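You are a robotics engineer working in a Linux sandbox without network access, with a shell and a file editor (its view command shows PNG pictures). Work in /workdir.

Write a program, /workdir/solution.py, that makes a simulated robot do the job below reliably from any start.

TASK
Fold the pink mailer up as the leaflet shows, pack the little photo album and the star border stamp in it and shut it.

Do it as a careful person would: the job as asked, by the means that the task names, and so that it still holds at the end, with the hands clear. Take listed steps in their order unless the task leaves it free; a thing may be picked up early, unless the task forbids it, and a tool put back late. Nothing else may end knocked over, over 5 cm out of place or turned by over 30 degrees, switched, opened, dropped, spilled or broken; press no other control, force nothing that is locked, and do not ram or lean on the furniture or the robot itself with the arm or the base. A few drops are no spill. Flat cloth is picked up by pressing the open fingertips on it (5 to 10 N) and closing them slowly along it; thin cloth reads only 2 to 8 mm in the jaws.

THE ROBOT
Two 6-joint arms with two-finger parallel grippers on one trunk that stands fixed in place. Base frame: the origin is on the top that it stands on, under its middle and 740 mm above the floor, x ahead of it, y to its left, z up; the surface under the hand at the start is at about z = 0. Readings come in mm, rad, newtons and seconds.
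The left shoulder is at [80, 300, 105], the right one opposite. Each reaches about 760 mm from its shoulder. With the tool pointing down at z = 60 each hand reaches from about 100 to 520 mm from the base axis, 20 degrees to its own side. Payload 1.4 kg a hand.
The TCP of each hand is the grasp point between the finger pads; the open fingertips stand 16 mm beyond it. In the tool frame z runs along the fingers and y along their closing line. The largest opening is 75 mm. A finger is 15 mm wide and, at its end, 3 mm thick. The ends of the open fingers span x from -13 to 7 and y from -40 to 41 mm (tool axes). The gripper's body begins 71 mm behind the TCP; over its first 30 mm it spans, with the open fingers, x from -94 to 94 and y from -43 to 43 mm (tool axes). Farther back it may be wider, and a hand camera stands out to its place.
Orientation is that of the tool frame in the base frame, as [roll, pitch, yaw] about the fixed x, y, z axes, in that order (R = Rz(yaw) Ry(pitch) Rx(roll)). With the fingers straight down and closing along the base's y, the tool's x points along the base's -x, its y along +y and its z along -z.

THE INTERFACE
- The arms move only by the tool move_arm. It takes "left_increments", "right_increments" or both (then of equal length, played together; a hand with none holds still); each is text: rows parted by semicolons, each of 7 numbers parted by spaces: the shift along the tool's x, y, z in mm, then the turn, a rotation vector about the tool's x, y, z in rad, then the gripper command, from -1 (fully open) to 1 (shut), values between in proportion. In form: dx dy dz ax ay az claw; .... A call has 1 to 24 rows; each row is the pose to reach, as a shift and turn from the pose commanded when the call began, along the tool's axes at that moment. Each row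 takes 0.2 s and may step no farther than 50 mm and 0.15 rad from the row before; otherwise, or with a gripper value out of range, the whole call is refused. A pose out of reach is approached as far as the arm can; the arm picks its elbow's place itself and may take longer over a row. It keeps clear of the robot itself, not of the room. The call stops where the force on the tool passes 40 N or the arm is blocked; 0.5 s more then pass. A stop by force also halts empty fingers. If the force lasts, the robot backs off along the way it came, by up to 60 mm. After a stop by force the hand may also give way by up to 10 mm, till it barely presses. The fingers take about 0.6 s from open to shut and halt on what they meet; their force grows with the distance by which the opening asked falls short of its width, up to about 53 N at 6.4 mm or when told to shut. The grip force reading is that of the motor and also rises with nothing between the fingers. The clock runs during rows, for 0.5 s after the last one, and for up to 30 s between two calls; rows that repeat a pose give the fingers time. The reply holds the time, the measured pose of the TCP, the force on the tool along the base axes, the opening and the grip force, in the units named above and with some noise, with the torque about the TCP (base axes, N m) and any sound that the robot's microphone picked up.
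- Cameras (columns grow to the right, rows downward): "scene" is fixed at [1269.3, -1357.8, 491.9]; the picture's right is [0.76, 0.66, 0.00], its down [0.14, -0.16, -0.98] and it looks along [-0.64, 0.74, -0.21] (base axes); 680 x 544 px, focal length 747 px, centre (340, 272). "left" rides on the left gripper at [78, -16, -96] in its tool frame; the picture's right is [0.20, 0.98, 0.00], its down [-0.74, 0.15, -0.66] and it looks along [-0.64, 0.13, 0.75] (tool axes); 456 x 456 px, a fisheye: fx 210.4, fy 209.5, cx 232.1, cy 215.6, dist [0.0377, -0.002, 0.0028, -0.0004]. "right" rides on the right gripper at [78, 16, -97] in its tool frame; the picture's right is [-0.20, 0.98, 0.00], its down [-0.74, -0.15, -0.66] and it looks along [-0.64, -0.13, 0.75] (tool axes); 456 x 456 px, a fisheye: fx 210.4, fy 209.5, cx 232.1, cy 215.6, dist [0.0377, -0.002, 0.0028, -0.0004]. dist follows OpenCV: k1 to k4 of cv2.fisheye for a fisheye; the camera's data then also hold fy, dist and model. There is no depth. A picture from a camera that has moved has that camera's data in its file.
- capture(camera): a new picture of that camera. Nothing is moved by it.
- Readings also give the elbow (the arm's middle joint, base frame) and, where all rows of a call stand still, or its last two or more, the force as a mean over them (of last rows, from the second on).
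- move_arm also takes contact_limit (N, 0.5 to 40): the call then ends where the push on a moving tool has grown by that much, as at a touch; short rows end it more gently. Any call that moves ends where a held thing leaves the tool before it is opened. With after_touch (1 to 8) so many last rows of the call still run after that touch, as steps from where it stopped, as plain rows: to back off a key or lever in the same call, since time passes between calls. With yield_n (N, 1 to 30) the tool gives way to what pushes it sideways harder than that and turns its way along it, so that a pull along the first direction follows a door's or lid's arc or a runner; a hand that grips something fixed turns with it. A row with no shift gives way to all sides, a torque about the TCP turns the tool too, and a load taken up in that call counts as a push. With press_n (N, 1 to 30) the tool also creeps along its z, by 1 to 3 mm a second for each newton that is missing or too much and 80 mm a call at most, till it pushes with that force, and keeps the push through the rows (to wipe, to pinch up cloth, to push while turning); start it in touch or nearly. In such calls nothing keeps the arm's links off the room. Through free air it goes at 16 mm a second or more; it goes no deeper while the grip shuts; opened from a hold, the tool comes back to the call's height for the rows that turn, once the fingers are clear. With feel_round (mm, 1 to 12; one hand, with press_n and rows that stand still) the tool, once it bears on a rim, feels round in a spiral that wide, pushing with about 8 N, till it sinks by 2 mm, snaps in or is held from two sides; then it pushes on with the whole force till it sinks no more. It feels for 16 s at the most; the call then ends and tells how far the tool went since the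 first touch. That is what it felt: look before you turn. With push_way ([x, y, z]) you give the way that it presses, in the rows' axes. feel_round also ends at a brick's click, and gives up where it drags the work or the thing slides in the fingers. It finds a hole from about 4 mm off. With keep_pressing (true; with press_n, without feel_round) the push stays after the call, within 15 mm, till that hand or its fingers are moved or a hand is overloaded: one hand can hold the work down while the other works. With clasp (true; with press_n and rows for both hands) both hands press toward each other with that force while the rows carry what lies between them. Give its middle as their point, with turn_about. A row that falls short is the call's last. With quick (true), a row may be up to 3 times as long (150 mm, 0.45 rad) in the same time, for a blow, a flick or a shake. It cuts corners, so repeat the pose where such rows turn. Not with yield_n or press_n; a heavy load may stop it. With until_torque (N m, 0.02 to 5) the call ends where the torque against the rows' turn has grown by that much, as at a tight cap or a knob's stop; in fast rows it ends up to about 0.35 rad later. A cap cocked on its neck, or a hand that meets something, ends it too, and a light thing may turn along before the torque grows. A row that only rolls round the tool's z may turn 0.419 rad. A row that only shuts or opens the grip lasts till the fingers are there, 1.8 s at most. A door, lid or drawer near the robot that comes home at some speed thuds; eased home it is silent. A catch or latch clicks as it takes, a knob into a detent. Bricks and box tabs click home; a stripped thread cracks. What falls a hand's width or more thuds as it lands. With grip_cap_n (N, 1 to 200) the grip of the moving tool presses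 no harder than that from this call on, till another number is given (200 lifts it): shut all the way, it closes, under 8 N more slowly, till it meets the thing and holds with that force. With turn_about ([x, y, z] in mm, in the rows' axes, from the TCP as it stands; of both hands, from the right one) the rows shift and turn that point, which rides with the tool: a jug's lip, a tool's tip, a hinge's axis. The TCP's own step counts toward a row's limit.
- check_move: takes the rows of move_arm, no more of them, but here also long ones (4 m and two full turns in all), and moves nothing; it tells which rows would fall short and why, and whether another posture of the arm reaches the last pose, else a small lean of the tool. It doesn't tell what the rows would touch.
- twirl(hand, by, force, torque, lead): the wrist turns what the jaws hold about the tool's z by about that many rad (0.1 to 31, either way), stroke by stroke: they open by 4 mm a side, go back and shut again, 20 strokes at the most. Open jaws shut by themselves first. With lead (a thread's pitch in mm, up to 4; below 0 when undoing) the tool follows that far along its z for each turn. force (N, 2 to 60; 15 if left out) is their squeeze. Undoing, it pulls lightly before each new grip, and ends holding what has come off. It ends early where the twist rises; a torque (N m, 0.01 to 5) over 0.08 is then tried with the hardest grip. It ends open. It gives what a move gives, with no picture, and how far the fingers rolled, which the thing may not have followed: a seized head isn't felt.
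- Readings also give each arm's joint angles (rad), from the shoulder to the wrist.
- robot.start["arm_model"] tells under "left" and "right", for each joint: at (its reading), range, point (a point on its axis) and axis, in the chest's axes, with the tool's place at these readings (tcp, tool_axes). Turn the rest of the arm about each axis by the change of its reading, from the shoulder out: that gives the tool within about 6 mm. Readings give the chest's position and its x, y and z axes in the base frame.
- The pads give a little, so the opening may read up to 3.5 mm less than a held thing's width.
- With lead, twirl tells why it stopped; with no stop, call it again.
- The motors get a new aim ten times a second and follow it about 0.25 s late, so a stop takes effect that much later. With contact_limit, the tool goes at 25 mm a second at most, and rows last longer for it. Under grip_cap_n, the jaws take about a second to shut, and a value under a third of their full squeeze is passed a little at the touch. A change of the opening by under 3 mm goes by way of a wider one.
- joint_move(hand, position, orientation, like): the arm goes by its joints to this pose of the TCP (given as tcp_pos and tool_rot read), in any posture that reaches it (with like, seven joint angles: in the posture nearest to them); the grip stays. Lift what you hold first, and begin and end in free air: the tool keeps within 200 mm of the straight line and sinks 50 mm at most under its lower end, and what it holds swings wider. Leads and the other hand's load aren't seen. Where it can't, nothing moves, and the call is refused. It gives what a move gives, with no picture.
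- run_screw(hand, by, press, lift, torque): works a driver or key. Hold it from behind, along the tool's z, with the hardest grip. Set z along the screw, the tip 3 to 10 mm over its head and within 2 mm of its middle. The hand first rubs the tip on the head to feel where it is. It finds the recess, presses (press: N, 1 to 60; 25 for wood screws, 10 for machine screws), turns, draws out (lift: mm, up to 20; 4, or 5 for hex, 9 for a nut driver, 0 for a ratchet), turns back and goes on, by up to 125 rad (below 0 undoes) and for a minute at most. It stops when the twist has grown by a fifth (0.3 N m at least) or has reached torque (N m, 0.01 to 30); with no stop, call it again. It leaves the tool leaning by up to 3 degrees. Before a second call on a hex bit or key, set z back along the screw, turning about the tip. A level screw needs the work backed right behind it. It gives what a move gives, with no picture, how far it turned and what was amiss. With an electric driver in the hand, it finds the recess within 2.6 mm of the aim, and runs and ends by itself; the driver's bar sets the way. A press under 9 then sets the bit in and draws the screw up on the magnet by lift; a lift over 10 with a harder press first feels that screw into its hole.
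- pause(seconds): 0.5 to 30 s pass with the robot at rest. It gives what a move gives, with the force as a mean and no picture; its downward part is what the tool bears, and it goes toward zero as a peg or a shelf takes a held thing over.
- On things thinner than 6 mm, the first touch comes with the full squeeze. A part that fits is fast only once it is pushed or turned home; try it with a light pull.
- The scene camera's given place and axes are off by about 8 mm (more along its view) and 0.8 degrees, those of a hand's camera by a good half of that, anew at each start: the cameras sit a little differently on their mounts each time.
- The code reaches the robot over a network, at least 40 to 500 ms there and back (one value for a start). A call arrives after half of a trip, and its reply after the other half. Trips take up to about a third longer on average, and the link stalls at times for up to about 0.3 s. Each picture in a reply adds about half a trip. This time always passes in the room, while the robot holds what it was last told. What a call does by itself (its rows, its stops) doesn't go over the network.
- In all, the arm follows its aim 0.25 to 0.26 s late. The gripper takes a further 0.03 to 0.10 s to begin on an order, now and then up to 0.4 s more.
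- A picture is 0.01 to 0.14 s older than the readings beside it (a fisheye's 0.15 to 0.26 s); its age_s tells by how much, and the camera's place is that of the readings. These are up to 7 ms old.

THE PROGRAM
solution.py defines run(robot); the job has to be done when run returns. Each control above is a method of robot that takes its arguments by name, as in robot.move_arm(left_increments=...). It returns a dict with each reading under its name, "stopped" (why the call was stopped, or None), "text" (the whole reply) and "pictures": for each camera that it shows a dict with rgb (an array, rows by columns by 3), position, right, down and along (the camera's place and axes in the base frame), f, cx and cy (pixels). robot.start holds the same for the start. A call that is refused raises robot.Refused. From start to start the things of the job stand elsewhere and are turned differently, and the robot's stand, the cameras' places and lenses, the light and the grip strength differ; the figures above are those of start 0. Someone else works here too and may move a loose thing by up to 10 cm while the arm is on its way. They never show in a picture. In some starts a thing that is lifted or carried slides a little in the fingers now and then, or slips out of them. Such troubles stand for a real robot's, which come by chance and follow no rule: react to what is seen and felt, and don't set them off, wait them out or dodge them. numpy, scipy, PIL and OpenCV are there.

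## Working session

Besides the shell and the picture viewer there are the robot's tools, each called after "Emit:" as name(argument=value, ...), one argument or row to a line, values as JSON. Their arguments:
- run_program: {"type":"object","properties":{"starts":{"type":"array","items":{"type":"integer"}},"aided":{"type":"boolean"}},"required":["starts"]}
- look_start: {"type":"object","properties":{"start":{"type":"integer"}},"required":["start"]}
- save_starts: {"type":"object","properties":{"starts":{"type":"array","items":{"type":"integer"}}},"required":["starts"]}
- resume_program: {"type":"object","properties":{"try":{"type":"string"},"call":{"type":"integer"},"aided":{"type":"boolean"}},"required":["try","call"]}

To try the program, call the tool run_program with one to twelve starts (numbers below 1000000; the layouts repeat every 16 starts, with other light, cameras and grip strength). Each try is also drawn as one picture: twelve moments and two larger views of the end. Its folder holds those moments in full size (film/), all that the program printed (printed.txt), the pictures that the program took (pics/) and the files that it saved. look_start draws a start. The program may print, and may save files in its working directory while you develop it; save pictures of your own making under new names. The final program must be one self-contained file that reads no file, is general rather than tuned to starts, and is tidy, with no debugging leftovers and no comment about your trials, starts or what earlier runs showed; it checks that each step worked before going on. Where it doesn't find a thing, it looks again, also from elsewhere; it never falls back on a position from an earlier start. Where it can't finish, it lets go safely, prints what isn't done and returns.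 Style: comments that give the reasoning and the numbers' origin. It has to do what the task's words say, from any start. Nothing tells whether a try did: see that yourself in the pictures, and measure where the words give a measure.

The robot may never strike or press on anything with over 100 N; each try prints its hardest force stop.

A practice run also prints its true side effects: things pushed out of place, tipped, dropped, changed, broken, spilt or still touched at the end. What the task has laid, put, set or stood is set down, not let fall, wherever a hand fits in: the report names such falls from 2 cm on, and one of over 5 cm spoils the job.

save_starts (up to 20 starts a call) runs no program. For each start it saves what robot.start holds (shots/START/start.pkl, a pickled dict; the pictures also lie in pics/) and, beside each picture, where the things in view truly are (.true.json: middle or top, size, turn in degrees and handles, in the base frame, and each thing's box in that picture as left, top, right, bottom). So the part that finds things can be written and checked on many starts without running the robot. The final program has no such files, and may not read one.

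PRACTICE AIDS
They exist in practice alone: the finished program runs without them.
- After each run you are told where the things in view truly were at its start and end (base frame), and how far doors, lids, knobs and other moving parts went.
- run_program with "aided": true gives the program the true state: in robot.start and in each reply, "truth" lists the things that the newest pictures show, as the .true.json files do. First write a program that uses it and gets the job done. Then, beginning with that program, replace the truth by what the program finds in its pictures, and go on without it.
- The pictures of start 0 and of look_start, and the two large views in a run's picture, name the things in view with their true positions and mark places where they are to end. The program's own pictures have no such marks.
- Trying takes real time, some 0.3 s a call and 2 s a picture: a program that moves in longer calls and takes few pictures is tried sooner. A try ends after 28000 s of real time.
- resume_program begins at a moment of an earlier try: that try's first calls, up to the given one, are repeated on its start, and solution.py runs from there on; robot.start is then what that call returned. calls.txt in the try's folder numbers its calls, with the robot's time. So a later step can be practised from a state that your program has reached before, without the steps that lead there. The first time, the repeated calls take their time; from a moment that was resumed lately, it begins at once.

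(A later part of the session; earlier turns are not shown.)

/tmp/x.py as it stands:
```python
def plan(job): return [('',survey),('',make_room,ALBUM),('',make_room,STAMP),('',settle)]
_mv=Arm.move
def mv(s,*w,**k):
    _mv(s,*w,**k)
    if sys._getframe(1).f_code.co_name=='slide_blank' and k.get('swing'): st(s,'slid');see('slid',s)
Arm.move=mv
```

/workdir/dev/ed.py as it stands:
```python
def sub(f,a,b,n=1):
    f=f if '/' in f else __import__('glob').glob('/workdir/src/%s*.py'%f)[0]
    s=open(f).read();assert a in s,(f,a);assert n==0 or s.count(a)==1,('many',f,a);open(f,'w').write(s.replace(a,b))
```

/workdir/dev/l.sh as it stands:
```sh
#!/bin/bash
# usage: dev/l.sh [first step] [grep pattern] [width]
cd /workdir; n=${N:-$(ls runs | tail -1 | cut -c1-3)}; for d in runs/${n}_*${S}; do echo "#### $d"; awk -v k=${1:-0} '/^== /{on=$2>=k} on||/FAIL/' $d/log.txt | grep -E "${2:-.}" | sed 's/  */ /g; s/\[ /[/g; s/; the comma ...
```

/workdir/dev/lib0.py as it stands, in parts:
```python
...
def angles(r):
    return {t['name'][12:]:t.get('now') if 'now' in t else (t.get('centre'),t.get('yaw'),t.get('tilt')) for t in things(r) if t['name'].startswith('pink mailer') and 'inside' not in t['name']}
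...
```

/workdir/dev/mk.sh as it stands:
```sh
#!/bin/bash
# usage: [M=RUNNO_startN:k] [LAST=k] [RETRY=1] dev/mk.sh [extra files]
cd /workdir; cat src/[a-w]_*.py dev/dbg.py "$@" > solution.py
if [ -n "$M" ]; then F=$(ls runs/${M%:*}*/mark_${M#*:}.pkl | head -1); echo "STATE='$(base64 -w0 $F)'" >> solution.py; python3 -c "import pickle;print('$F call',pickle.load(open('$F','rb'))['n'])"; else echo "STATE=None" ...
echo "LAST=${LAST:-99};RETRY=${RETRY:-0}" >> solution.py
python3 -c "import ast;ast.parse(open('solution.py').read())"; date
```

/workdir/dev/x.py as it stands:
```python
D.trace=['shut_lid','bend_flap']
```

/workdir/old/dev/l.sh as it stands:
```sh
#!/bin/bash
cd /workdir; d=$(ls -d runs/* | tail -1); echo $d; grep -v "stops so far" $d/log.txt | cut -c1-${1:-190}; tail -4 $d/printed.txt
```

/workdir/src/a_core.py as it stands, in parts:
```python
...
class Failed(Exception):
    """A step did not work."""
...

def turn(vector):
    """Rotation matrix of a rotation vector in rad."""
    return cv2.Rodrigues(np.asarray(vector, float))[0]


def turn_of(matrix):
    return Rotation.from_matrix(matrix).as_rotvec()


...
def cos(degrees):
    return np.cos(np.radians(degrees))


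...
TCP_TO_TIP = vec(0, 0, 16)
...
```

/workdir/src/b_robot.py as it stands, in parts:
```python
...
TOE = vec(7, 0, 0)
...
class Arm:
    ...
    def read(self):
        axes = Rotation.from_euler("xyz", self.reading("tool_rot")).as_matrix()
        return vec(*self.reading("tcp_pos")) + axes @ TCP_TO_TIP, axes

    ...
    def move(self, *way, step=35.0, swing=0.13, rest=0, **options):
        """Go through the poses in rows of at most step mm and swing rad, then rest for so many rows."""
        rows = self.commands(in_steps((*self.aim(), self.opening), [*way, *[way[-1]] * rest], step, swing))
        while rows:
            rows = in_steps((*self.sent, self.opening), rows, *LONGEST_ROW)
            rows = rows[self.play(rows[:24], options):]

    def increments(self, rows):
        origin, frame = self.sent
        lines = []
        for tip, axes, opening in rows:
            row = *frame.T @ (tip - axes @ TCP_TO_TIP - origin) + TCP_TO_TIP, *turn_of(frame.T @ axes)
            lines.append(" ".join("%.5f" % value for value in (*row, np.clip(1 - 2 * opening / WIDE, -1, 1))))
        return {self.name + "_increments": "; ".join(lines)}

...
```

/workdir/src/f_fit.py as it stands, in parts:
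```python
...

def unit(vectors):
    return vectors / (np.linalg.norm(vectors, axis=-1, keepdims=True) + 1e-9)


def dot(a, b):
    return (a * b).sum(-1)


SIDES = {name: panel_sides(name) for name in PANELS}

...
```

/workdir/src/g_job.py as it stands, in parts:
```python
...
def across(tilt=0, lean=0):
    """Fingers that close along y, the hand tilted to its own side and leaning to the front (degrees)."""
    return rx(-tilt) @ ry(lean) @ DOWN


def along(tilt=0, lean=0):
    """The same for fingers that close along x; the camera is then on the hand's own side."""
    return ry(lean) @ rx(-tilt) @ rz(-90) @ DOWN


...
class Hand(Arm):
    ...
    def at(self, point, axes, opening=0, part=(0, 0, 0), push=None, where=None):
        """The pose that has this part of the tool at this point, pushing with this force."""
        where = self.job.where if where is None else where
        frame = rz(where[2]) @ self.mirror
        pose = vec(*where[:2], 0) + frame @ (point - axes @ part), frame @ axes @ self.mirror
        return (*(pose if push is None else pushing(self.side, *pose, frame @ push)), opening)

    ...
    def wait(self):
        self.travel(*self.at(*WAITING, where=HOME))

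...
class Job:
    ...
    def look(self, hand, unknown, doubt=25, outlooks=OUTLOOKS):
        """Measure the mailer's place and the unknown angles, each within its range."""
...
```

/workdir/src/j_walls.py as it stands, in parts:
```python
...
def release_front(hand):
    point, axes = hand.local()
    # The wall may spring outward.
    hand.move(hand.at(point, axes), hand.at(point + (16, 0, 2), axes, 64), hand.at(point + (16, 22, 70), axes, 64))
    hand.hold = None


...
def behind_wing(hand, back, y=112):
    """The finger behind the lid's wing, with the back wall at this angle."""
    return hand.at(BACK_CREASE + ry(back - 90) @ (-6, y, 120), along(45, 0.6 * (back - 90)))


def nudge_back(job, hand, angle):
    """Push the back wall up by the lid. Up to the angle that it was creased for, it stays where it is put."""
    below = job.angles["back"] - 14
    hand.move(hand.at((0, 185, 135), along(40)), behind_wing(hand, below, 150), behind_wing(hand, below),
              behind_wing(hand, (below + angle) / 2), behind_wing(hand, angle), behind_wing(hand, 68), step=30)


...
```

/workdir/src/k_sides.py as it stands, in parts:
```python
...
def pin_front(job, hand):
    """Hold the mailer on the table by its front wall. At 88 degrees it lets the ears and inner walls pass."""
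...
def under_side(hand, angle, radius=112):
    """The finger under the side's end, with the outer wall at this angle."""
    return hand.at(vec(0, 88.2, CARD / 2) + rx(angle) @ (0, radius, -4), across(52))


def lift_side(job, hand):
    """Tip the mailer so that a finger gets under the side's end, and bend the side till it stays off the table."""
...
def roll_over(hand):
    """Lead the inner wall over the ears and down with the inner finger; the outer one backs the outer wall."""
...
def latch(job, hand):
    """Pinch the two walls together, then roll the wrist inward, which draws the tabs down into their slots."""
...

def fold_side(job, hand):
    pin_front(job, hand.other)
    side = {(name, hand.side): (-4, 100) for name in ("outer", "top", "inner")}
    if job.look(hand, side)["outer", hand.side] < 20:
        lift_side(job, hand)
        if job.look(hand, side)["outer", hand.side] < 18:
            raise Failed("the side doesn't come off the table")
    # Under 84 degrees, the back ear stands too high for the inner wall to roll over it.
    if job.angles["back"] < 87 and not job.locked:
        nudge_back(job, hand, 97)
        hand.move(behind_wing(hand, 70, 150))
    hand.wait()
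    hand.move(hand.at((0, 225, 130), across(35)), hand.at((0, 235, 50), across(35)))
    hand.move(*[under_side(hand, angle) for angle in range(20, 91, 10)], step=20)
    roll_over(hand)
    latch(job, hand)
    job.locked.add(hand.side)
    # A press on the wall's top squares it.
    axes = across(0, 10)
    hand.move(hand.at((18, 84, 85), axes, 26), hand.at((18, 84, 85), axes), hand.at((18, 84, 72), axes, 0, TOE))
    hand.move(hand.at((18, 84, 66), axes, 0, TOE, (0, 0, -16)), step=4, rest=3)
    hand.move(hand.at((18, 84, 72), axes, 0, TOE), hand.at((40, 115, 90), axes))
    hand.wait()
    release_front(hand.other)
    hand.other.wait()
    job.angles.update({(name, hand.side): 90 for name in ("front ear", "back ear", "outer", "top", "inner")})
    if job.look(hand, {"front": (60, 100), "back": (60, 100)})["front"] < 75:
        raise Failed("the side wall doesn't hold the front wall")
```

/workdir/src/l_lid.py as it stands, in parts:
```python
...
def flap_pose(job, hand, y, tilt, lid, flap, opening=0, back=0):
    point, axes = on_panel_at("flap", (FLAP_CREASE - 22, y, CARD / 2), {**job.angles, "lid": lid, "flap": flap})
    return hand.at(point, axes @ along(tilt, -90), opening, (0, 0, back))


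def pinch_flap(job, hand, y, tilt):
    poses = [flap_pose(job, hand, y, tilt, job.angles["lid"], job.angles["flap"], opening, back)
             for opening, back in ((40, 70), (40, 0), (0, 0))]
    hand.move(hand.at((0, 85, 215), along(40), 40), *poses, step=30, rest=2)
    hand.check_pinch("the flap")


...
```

```bash
cd /workdir && python3 - <<'E'
exec(open('dev/ed.py').read())
sub('l',"""    poses = [flap_pose(job, hand, y, tilt, job.angles["lid"], job.angles["flap"], opening, back)
             for opening, back in ((40, 70), (40, 0), (0, 0))]
    hand.move(hand.at((0, 85, 215), along(40), 40), *poses, step=30, rest=2)""",
"""    # The fingers come in 22 mm above the flap's edge, and stop there as the arm would cut the corner.
    poses = [flap_pose(job, hand, y, tilt, job.angles["lid"], job.angles["flap"], opening, up / cos(tilt))
             for opening, up in ((40, 57), (40, 57), (40, 0), (0, 0))]
    hand.move(hand.at((0, 80, 228), along(42), 40), *poses, step=30, rest=2)""")
E
W=380 DX=-17 python3 dev/dry.py -160 -10 fold_wing shut_lid 2>&1 | tail -30; S=t21 dev/l.sh 11 . 150 | head -40;  S=t17 dev/l.sh 5 . 150 | head -14;  S=t25 dev/l.sh 8 . 150 | head -22
```

```text
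== blank -160.0 -10.0
  fold_wing l pinch_flap 24 wall (386, 'upper', 6) /14
  fold_wing r fold_wing 32 J4 4 @1 /4
  fold_wing r pinch_flap 24 J4 6 @2 /14
#### runs/057_start21
== 11 pack album call 320 t=657
[323] fit r [282.2 -1.1 0.9] s 0.77 n 297 B=87 F=89 | d [2 0.4 -0.1] B=87 F=89
[326] album 0.88 [237 -407 131] true (253.0, -409.0, 10.0, 131.0, 0)
[329] album 0.79 [236 -404 131] true (253.0, -409.0, 10.0, 131.0, 0)
[332] album 0.79 [236 -403 132] true (253.0, -409.0, 10.0, 131.0, 0)
 [339] felt 1.1 r [-59.3 393.9 -0.7] err [-1.1 -0.8 2.5] F [2.9 0.5 14.2] gap 74.8
 [343] stopped in row 3 (right hand): the held thing left the tool
[346] fit l [281.6 -2.2 1 ] s 0.73 n 298 B=87 F=89 | d [1.4 -0.7 -0 ] B=87 F=89
[352] fit r [282.3 -1.2 0.9] s 0.77 n 297 B=87 F=89 | d [2.1 0.3 -0.1] B=87 F=89
[355] album 0.79 [295 -195 272] true (316.0, -196.0, 10.0, -90.0, 0)
[358] album 0.83 [299 -192 271] true (316.0, -196.0, 10.0, -90.0, 0)
[361] album 0.82 [298 -192 271] true (316.0, -196.0, 10.0, -90.0, 0)
 [368] felt 1.8 r [11.6 199.2 0.2] err [-0.5 -0.2 3.4] F [2.6 -3.2 14.1] gap 74.5
[373] fit l [281.1 -2.8 0.9] s 0.74 n 298 B=87 F=89 | d [0.9 -1.3 -0.1] B=87 F=89
 [379] felt 12.4 r [-2 8.1 11.2] err [0.4 -0.4 3.4] F [1.4 -2.6 9.6] gap 51.6
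[382] album 0.79 [279.1 -0.8 270.9] true (299.0, -7.0, 13.0, -90.0, 0)
== 12 pack stamp call 384 t=744
[386] fit l [281.2 -0.7 1.6] s 0.74 n 298 B=87 F=89 | d [2 -0.2 -0.4] B=87 F=89
[389] stamp 0.91 [249 361 151] true (274.0, 353.0, 11.0, -29.0, 0)
[392] stamp 0.80 [248 360 151] true (274.0, 353.0, 11.0, -29.0, 0)
[395] stamp 0.79 [248 360 151] true (274.0, 353.0, 11.0, -29.0, 0)
 [402] felt 1.3 l [-32.2 364.6 -0.4] err [-0.9 -0.7 3.1] F [0.7 -1.6 13.9] gap 74.6
[407] fit r [281.6 0.9 1.4] s 0.70 n 297 B=87 F=89 | d [2.4 1.4 -0.6] B=87 F=89
 [413] felt 33.9 l [-3.6 8.7 32.5] err [-1.1 -0.2 5.1] F [0.4 -2.2 10.8] gap 39.4
[416] stamp 0.69 [279.6 -0.1 90.4] true (299.0, -6.0, 34.0, -90.0, 0)
== 13 fold_wing right call 418 t=789
[420] fit l [282.2 -1.7 1.3] s 0.84 n 265 B=87 f=-3 F=89 L=1 | d [3 -1.1 -0.7] B=87 f=0 F=89 L=-1
[424] fit r [310.2 -25.3 1.9] s 0.79 n 287 B=87 F=89 | d [2 0.3 -0.1] B=87 F=89
[432] fit r [316.9 -22.1 3.2] s 0.82 n 263 B=87 F=89 w-=87 | d [1.7 0.5 0.2] B=87 F=89 w-=96
== 14 fold_wing left call 432 t=822
[434] fit r [317.3 -20.2 3.1] s 0.87 n 271 B=87 f=-2 F=89 L=0 | d [2.1 2.3 0.1] B=87 f=-2 F=89 L=-1
[438] fit l [311.8 22.7 -2.5] s 0.72 n 291 B=87 F=89 | d [0.6 0.2 -0.5] B=87 F=89
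[446] fit l [316.5 20.2 -3.5] s 0.72 n 268 B=87 F=89 w+=102 | d [0.3 -0.2 -1.5] B=87 F=89 w+=94
== 15 shut_lid call 446 t=856
[449] fit r [318.7 21.2 -3.1] s 0.89 n 259 B=87 f=-2 F=89 L=-0 | d [2.5 0.8 -1.1] B=87 f=-1 F=89 L=-1
[454] fit r [302.9 17.7 -12.1] s 0.87 n 280 B=87 f=-4 F=89 L=0 | d [2.7 0.3 -0.1] B=87 f=-2 F=89 L=-1
[459] fit r [287.5 16.3 -21.6] s 0.89 n 280 B=87 f=-5 F=89 L=0 | d [3.3 -0.1 -0.6] B=87 f=-2 F=88 L=-1
[464] fit r [270.9 17.7 -31.4] s 0.90 n 280 B=87 f=-6 F=89 L=0 | d [3.7 -0.7 -0.4] B=87 f=-2 F=88 L=-1
[469] fit r [255.6 22.4 -40.9] s 0.90 n 280 B=87 f=-6 F=89 L=-0 | d [3.4 -0 -0.9] B=87 f=-1 F=88 L=-1
#### runs/057_start17
== 5 start_back call 191 t=329
[194] fit r [243.7 -15.5 -2.4] s 0.76 n 348 F=57 | d [1.6 -1 -0.9] F=58
[200] fit l [362.8 -14.1 3.1] s 0.83 n 339 F=89 | d [1.7 0.4 -0.5] F=87
[214] fit r [317 -1.1 -1.6] s 0.87 n 309 B=36 F=59 | d [1.9 -2.6 -0.1] B=36 F=59
[218] fit r [317.7 -1.3 -1.7] s 0.86 n 320 B=36 F=59 | d [2.6 -2.8 -0.2] B=36 F=59
[224] fit l [362.7 -13.8 3 ] s 0.72 n 324 B=33 F=89 | d [1.6 -0.3 -0.5] B=34 F=88
[238] fit r [313.5 0.4 -2 ] s 0.86 n 339 B=69 F=59 | d [2.4 -2.2 -0.5] B=68 F=59
== 6 crease_back call 238 t=449
[241] fit l [312.9 3.5 -1.9] s 0.78 n 337 B=69 F=59 be-=-0 be+=0 | d [1.8 0.9 -0.4] B=68 F=59 be-=0 be+=0
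 [247] felt 7.2 l [-10.7 181.1 6 ] err [-1.3 -0.8 2.1] F [1.2 2 10.8] gap 69.4
[250] fit r [313 0.7 -2.1] s 0.83 n 344 B=68 F=59 be-=2 be+=-0 | d [1.9 -1.9 -0.6] B=68 F=59 be-=0 be+=0
[260] fit r [317.5 1.5 -0.9] s 0.76 n 368 B=90 F=59 be-=-18 be+=-30 | d [1.4 -2.1 -0.4] B=90 F=59 be-=-18 be+=-18
== 7 fold_ears right call 260 t=501
#### runs/057_start25
== 8 fold_side right call 243 t=427
[245] fit r [280.8 -1.9 -1.1] s 0.75 n 372 B=84 F=89 in-=-3 out-=-1 top-=-3 | d [2.6 -1.7 -0.2] B=84 F=89 in-=-0 out-=0 top-=-0
[253] fit r [276.9 0.6 -1.4] s 0.75 n 383 B=84 F=88 in-=7 out-=27 top-=-4 | d [1.7 -1.2 0.4] B=84 F=88 in-=1 out-=28 top-=1
 [262] heard: click, click
[271] fit r [276.6 1.1 -1.9] s 0.68 n 334 B=88 F=88 | d [2.3 -0.7 -0.1] B=89 F=88
== 9 fold_ears left call 271 t=490
[273] fit r [276.2 1.5 -1.8] s 0.69 n 334 B=88 F=88 | d [2 -0.3 0 ] B=89 F=88
[279] fit l [277.1 2.5 -1.7] s 0.69 n 322 B=88 F=89 be+=-19 fe+=1 | d [0.9 0.7 0.1] B=89 F=89 be+=-19 fe+=0
[290] fit l [279.9 1.2 -1.1] s 0.69 n 333 B=88 F=89 be+=90 fe+=86 | d [1.7 1.4 0.7] B=89 F=90 be+=91 fe+=86
== 10 fold_side left call 290 t=545
[292] fit l [279 0.9 -1.2] s 0.71 n 333 B=88 F=89 in+=21 out+=-2 top+=-6 | d [0.8 1.1 0.6] B=89 F=90 in+=1 out+=0 top+=1
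[300] fit l [276.7 -5.1 -0.9] s 0.71 n 336 B=88 F=89 in+=10 out+=-2 top+=-4 | d [1.4 1 -0.1] B=89 F=88 in+=2 out+=0 top+=-0
[306] fit r [277.4 -6 -1 ] s 0.68 n 289 B=88 F=88 | d [2.2 0.2 -0.1] B=89 F=88
[312] fit l [277.7 -5.1 -0.7] s 0.70 n 332 B=88 F=89 in+=25 out+=-2 top+=-6 | d [1.5 1.1 0.1] B=89 F=89 in+=2 out+=0 top+=3
[320] fit l [278.5 -8.4 -0.5] s 0.70 n 348 B=88 F=89 in+=20 out+=25 top+=-5 | d [2.3 1.7 0.4] B=89 F=88 in+=5 out+=4 top+=6
 [327] heard: click, click
[336] fit l [278.3 -8.7 -0.5] s 0.69 n 297 B=87 F=89 | d [2.1 0.5 0.3] B=89 F=88
== 11 pack album call 336 t=642
[339] fit r [279.2 -9.4 -0.8] s 0.73 n 299 B=87 F=89 | d [3 -0.3 0 ] B=89 F=88
[342] album 0.74 [253 -298 -2] true (248.0, -300.0, 10.0, -1.0, 0)
[345] album 0.83 [251 -298 -1] true (248.0, -300.0, 10.0, -1.0, 0)
```

```bash
cd /workdir && grep -B7 -A5 "passed its limit" runs/057_start21/log.txt | cut -c1-170; grep -h "side doesn't come" runs/05[3-7]*/printed.txt | wc -l; grep -c . /dev/null; for d in runs/05[5-7]_*; do echo -n "$d: "; awk '/^== 10/{on=1} /^== 11/{on=0} on' $d/log.txt | grep "out+=" | sed 's/.*| d//; s/.*out+=\([-0-9]*\).*/\1/' | tr '\n' ' '; echo; done
```

```text
   [93] felt 4.4 l [11.2 22.9  3.2] err [ 1.2 -0.3  3.9] F [ 1.1 -1.8  9.7] gap 0.2
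   [127] felt 8.1 r [ 9.7 24.5  6.3] err [-0.   1.1  4.4] F [ 0.7 -1.  12.9] gap 0.1
cal [232.2   7.4  10. ] true [253.   3.   9.] n 28 miss [3 2 3 2 1 2 2 3 1 1 2 5 0 1 3 2 2 3 3 1 2 3 1 1 1 3 2 0] cam [-8.8 -1.8  3.3] [ 4.8  1.8 -9.4]
== 4 lift_front call 130 t=194
[133] fit r [234.2   6.8  10. ] s 0.60 n 324 F=1 | d [ 2.  -0.6  0. ] F=0
[142] fit r [233.6   6.4   9.7] s 0.60 n 309 F=7 | d [ 1.4 -0.1 -0.3] F=6
[151] fit r [235.    4.6   9.1] s 0.59 n 314 F=9 | d [ 0.8 -0.9  0.1] F=7
   [155] stopped in row 5 (right hand): the force on the tool passed its limit at 40 N (the readings are from after the stop); the commanded pose is now the measured one
[162] fit r [235.5   3.8   9. ] s 0.59 n 325 F=12 | d [ 2.3 -1.6  0. ] F=11
[172] fit r [233.3   2.4   9.5] s 0.57 n 296 F=42 | d [ 1.1 -1.1 -0.5] F=43
[182] fit r [232.5   0.8   9.7] s 0.55 n 303 F=57 | d [ 0.3 -0.7 -0.3] F=58
== 5 start_back call 182 t=315
[184] fit r [234.   -0.    9.5] s 0.66 n 349 F=57 | d [ 1.8 -1.5 -0.5] F=58
1
0
runs/055_start17: 
runs/055_start18: 0 8 
runs/055_start19: 0 8 
runs/055_start20: 
runs/055_start22: 1 7 
runs/055_start23: 0 9 
runs/055_start24: 
runs/055_start26: 0 8 
runs/055_start27: 0 8 
runs/055_start29: 0 7 
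runs/056_start17: 0 7 
runs/056_start19: 0 7 
runs/056_start20: 0 8 
runs/056_start23: 0 8 
runs/056_start24: 0 8 
runs/056_start28: 0 7 
runs/056_start30: 1 8 
runs/056_start31: 0 7 
runs/057_start16: 0 8 
runs/057_start17: 0 8 
runs/057_start21: 0 8 
runs/057_start22: 1 7 
runs/057_start24: 0 8 
runs/057_start25: 0 0 0 4 
runs/057_start26: 0 8 
runs/057_start31: 0 7 
```

```bash
cd /workdir && S=t16 dev/l.sh 8 'out[+-]=|==' 170 | head -8; S=t22 dev/l.sh 8 'out[+-]=|==' 170 | head -8; ls runs/057_start25/v3[0-2]*.png
```

```text
#### runs/057_start16
== 8 fold_side right call 242 t=506
[244] fit r [281.7 -3 -0.5] s 0.77 n 375 B=84 F=90 in-=-2 out-=-1 top-=-2 | d [1.6 -1.3 0.2] B=84 F=90 in-=0 out-=0 top-=0
[252] fit r [279 -2.2 -0.4] s 0.76 n 386 B=84 F=88 in-=7 out-=27 top-=-3 | d [0.9 -1.4 0.3] B=84 F=88 in-=1 out-=29 top-=1
== 9 fold_ears left call 270 t=575
== 10 fold_side left call 288 t=633
[290] fit l [281.5 -1.6 -0.4] s 0.71 n 333 B=88 F=89 in+=-1 out+=-1 top+=-2 | d [1.4 0.2 -0.6] B=89 F=89 in+=1 out+=0 top+=1
[298] fit l [279.3 -2.1 0.6] s 0.73 n 344 B=88 F=89 in+=7 out+=27 top+=-3 | d [3.2 0.6 0.3] B=89 F=88 in+=1 out+=8 top+=1
#### runs/057_start22
== 8 fold_side right call 265 t=478
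[266] fit r [281.5 -5.6 -1.2] s 0.75 n 372 B=83 F=90 in-=6 out-=-3 top-=-4 | d [1.5 -1.8 -0.4] B=82 F=90 in-=-0 out-=0 top-=-0
[274] fit r [278.5 -4.4 -1.6] s 0.75 n 380 B=83 F=88 in-=6 out-=27 top-=-2 | d [1.5 -1.6 -0.8] B=82 F=88 in-=1 out-=29 top-=1
== 9 fold_ears left call 292 t=539
== 10 fold_side left call 310 t=593
[311] fit l [280.9 -2.6 -1 ] s 0.76 n 335 B=87 F=89 in+=15 out+=-2 top+=-5 | d [1.9 0.3 -0.2] B=87 F=89 in+=1 out+=1 top+=1
[319] fit l [279.5 -3.1 -0.5] s 0.76 n 346 B=87 F=89 in+=9 out+=27 top+=-5 | d [2.5 0.7 -0.7] B=87 F=89 in+=1 out+=7 top+=1
runs/057_start25/v300l.png
runs/057_start25/v306r.png
runs/057_start25/v312l.png
runs/057_start25/v320l.png
```

```bash
cd /workdir && S=t24 dev/l.sh 11 . 330 | head -16; cat runs/05[2-7]*/printed.txt | cut -c1-70 | sort | uniq -c | sort -rn
```

```text
#### runs/057_start24
== 11 pack album call 319 t=738
[322] fit r [282.3 -2.9 -1.4] s 0.79 n 299 B=87 F=87 | d [1.7 -1.2 0.2] B=87 F=88
 [324] right hand would fall short: row 9 (row 9: joint 4 at its end (1 is at the shoulder); short by 39.0 mm and 4.102 rad; another posture of the arm reaches the last pose)
 [325] right hand would fall short: row 9 (row 9: joint 4, 6 at its end (1 is at the shoulder); short by 39.0 mm and 3.944 rad; another posture of the arm reaches the last pose)
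[327] fit r [282.4 -2.8 -1.4] s 0.78 n 299 B=87 F=87 | d [1.8 -1.1 0.2] B=87 F=88
[331] album 0.70 [84 -603 258] true (102.0, -598.0, 10.0, -101.0, 0)
[334] album 0.79 [85 -603 259] true (102.0, -598.0, 10.0, -101.0, 0)
[336] album 0.79 [85 -603 259] true (102.0, -598.0, 10.0, -101.0, 0)
 [342] felt 4.2 r [-181.6 596.8 3.3] err [-0.1 0.2 3.4] F [-0.3 0.5 7.8] gap 75.1
[348] fit l [280.1 -2.6 -1.9] s 0.72 n 295 B=87 F=87 | d [-0.5 -1 -0.3] B=87 F=88
 [355] felt 10.3 r [-3.2 7.8 8.8] err [-1 -0.5 4 ] F [1.7 -3.1 11.9] gap 51.7
[358] album 0.79 [275.1 -4.6 88.1] true (283.0, 0.0, 13.0, 89.0, 0)
== 12 pack stamp call 360 t=809
[362] fit l [279.7 -1.6 -1.7] s 0.81 n 298 B=87 F=87 | d [1.1 0.1 -0.1] B=87 F=88
[365] stamp 0.87 [247 292 0] true (249.0, 292.0, 11.0, 1.0, 0)
     18 Trouble: the flap isn't between the fingers.
     17 Trouble: the lid isn't shut.
      5 Trouble: the left arm was stopped: stopped in row 9 (left hand): the a
      4 Trouble: the stamp isn't between the fingers.
      4 Trouble: the album isn't between the fingers.
      3 Trouble: the robot refused a move: row 3 steps farther than a row can;
      3 Trouble: the mailer doesn't look as it should.
      3 Trouble: the hand can't get at it.
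      2 Trouble: the stamp isn't where it was.
      1 Trouble: the side doesn't come off the table.
      1 Trouble: the right arm was stopped: stopped in row 9 (right hand): the
      1 Trouble: the left arm was stopped: stopped in row 8 (left hand): the f
      1 Trouble: the left arm was stopped: stopped in row 6 (left hand): the a
      1 Trouble: the back wall hasn't come up.
      1 Trouble: the album doesn't lie in the middle of the mailer.
      1 Trouble: a move was cut short (stopped in row 5 (right hand): the forc
```

```bash
cd /workdir && python3 - <<'E'
exec(open('dev/ed.py').read())
sub('b',"""        lines = []
        for tip, axes, opening in rows:
            row = *frame.T @ (tip - axes @ TCP_TO_TIP - origin) + TCP_TO_TIP, *turn_of(frame.T @ axes)
""","""        lines, twist = [], np.zeros(3)
        for tip, axes, opening in rows:
            # Past half a turn, the rotation vector has to go on the way that it began.
            short = turn_of(frame.T @ axes)
            twist = min((short, short - 2 * np.pi * unit(short)), key=lambda option: np.linalg.norm(option - twist))
            row = *frame.T @ (tip - axes @ TCP_TO_TIP - origin) + TCP_TO_TIP, *twist
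""")
sub('f','''def unit(vectors):
    return vectors / (np.linalg.norm(vectors, axis=-1, keepdims=True) + 1e-9)


def dot(a, b):
    return (a * b).sum(-1)


''','')
sub('a','''def turn(vector):''','''def unit(vectors):
    return vectors / (np.linalg.norm(vectors, axis=-1, keepdims=True) + 1e-9)


def dot(a, b):
    return (a * b).sum(-1)


def turn(vector):''')
s=open('src/k_sides.py').read()
a=s.index('def fold_side(job, hand):')
s=s[:a]+'''def lock_side(job, hand):
    pin_front(job, hand.other)
    side = {(name, hand.side): (-4, 100) for name in ("outer", "top", "inner")}
    if job.look(hand, side)["outer", hand.side] < 20:
        lift_side(job, hand)
        if job.look(hand, side)["outer", hand.side] < 18:
            raise Failed("the side doesn't come off the table")
    # Under 84 degrees, the back ear stands too high for the inner wall to roll over it.
    if job.angles["back"] < 87 and not job.locked:
        nudge_back(job, hand, 97)
        hand.move(behind_wing(hand, 70, 150))
    hand.wait()
    hand.move(hand.at((0, 225, 130), across(35)), hand.at((0, 235, 50), across(35)))
    hand.move(*[under_side(hand, angle) for angle in range(20, 91, 10)], step=20)
    roll_over(hand)
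    latch(job, hand)
    job.locked.add(hand.side)
    job.angles.update({(name, hand.side): 90 for name in ("front ear", "back ear", "outer", "top", "inner")})
    # A press on the wall's top squares it.
    axes = across(0, 10)
    hand.move(hand.at((18, 84, 85), axes, 26), hand.at((18, 84, 85), axes), hand.at((18, 84, 72), axes, 0, TOE))
    hand.move(hand.at((18, 84, 66), axes, 0, TOE, (0, 0, -16)), step=4, rest=3)
    hand.move(hand.at((18, 84, 72), axes, 0, TOE), hand.at((40, 115, 90), axes))
    hand.wait()
    release_front(hand.other)
    hand.other.wait()


def fold_side(job, hand):
    if hand.side not in job.locked:
        lock_side(job, hand)
    if job.look(hand, {"front": (60, 100), "back": (60, 100)})["front"] < 75:
        raise Failed("the side wall doesn't hold the front wall")
'''
open('src/k_sides.py','w').write(s)
E
python3 dev/dry.py 100 20 2>&1 | tail; echo "D.trace=['shut_lid','bend_flap','lift_side']" > dev/x.py; RETRY=1 dev/mk.sh dev/x.py
```

```text
  pack l pick_up 57 wall (523, 'j5', 18) /19
  pack l pick_up 66 wall (523, 'j5', 1) /2
  pack l pick_up 67 wall (523, 'j5', 1) /2
  pack l pick_up 69 wall (523, 'j5', 6) /7
  pack l pick_up 71 wall (523, 'j5', 1) /2
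  pack l lay_in 129 wall (505, 'j5', 0) /18
  pack l let_go_of 83 J4 5 @5 /8
  fold_wing r fold_wing 32 J4 4 @1 /4
  fold_wing r pinch_flap 24 J4 6 @2 /14
low: [(110, 0), (130, 0), (150, 0), (170, 0), (190, 123), (210, 155), (230, 125), (250, 116), (270, 280), (290, 284), (310, 226), (330, 260), (350, 253), (370, 280), (390, 284), (410, 72)]
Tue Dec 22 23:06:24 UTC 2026
```

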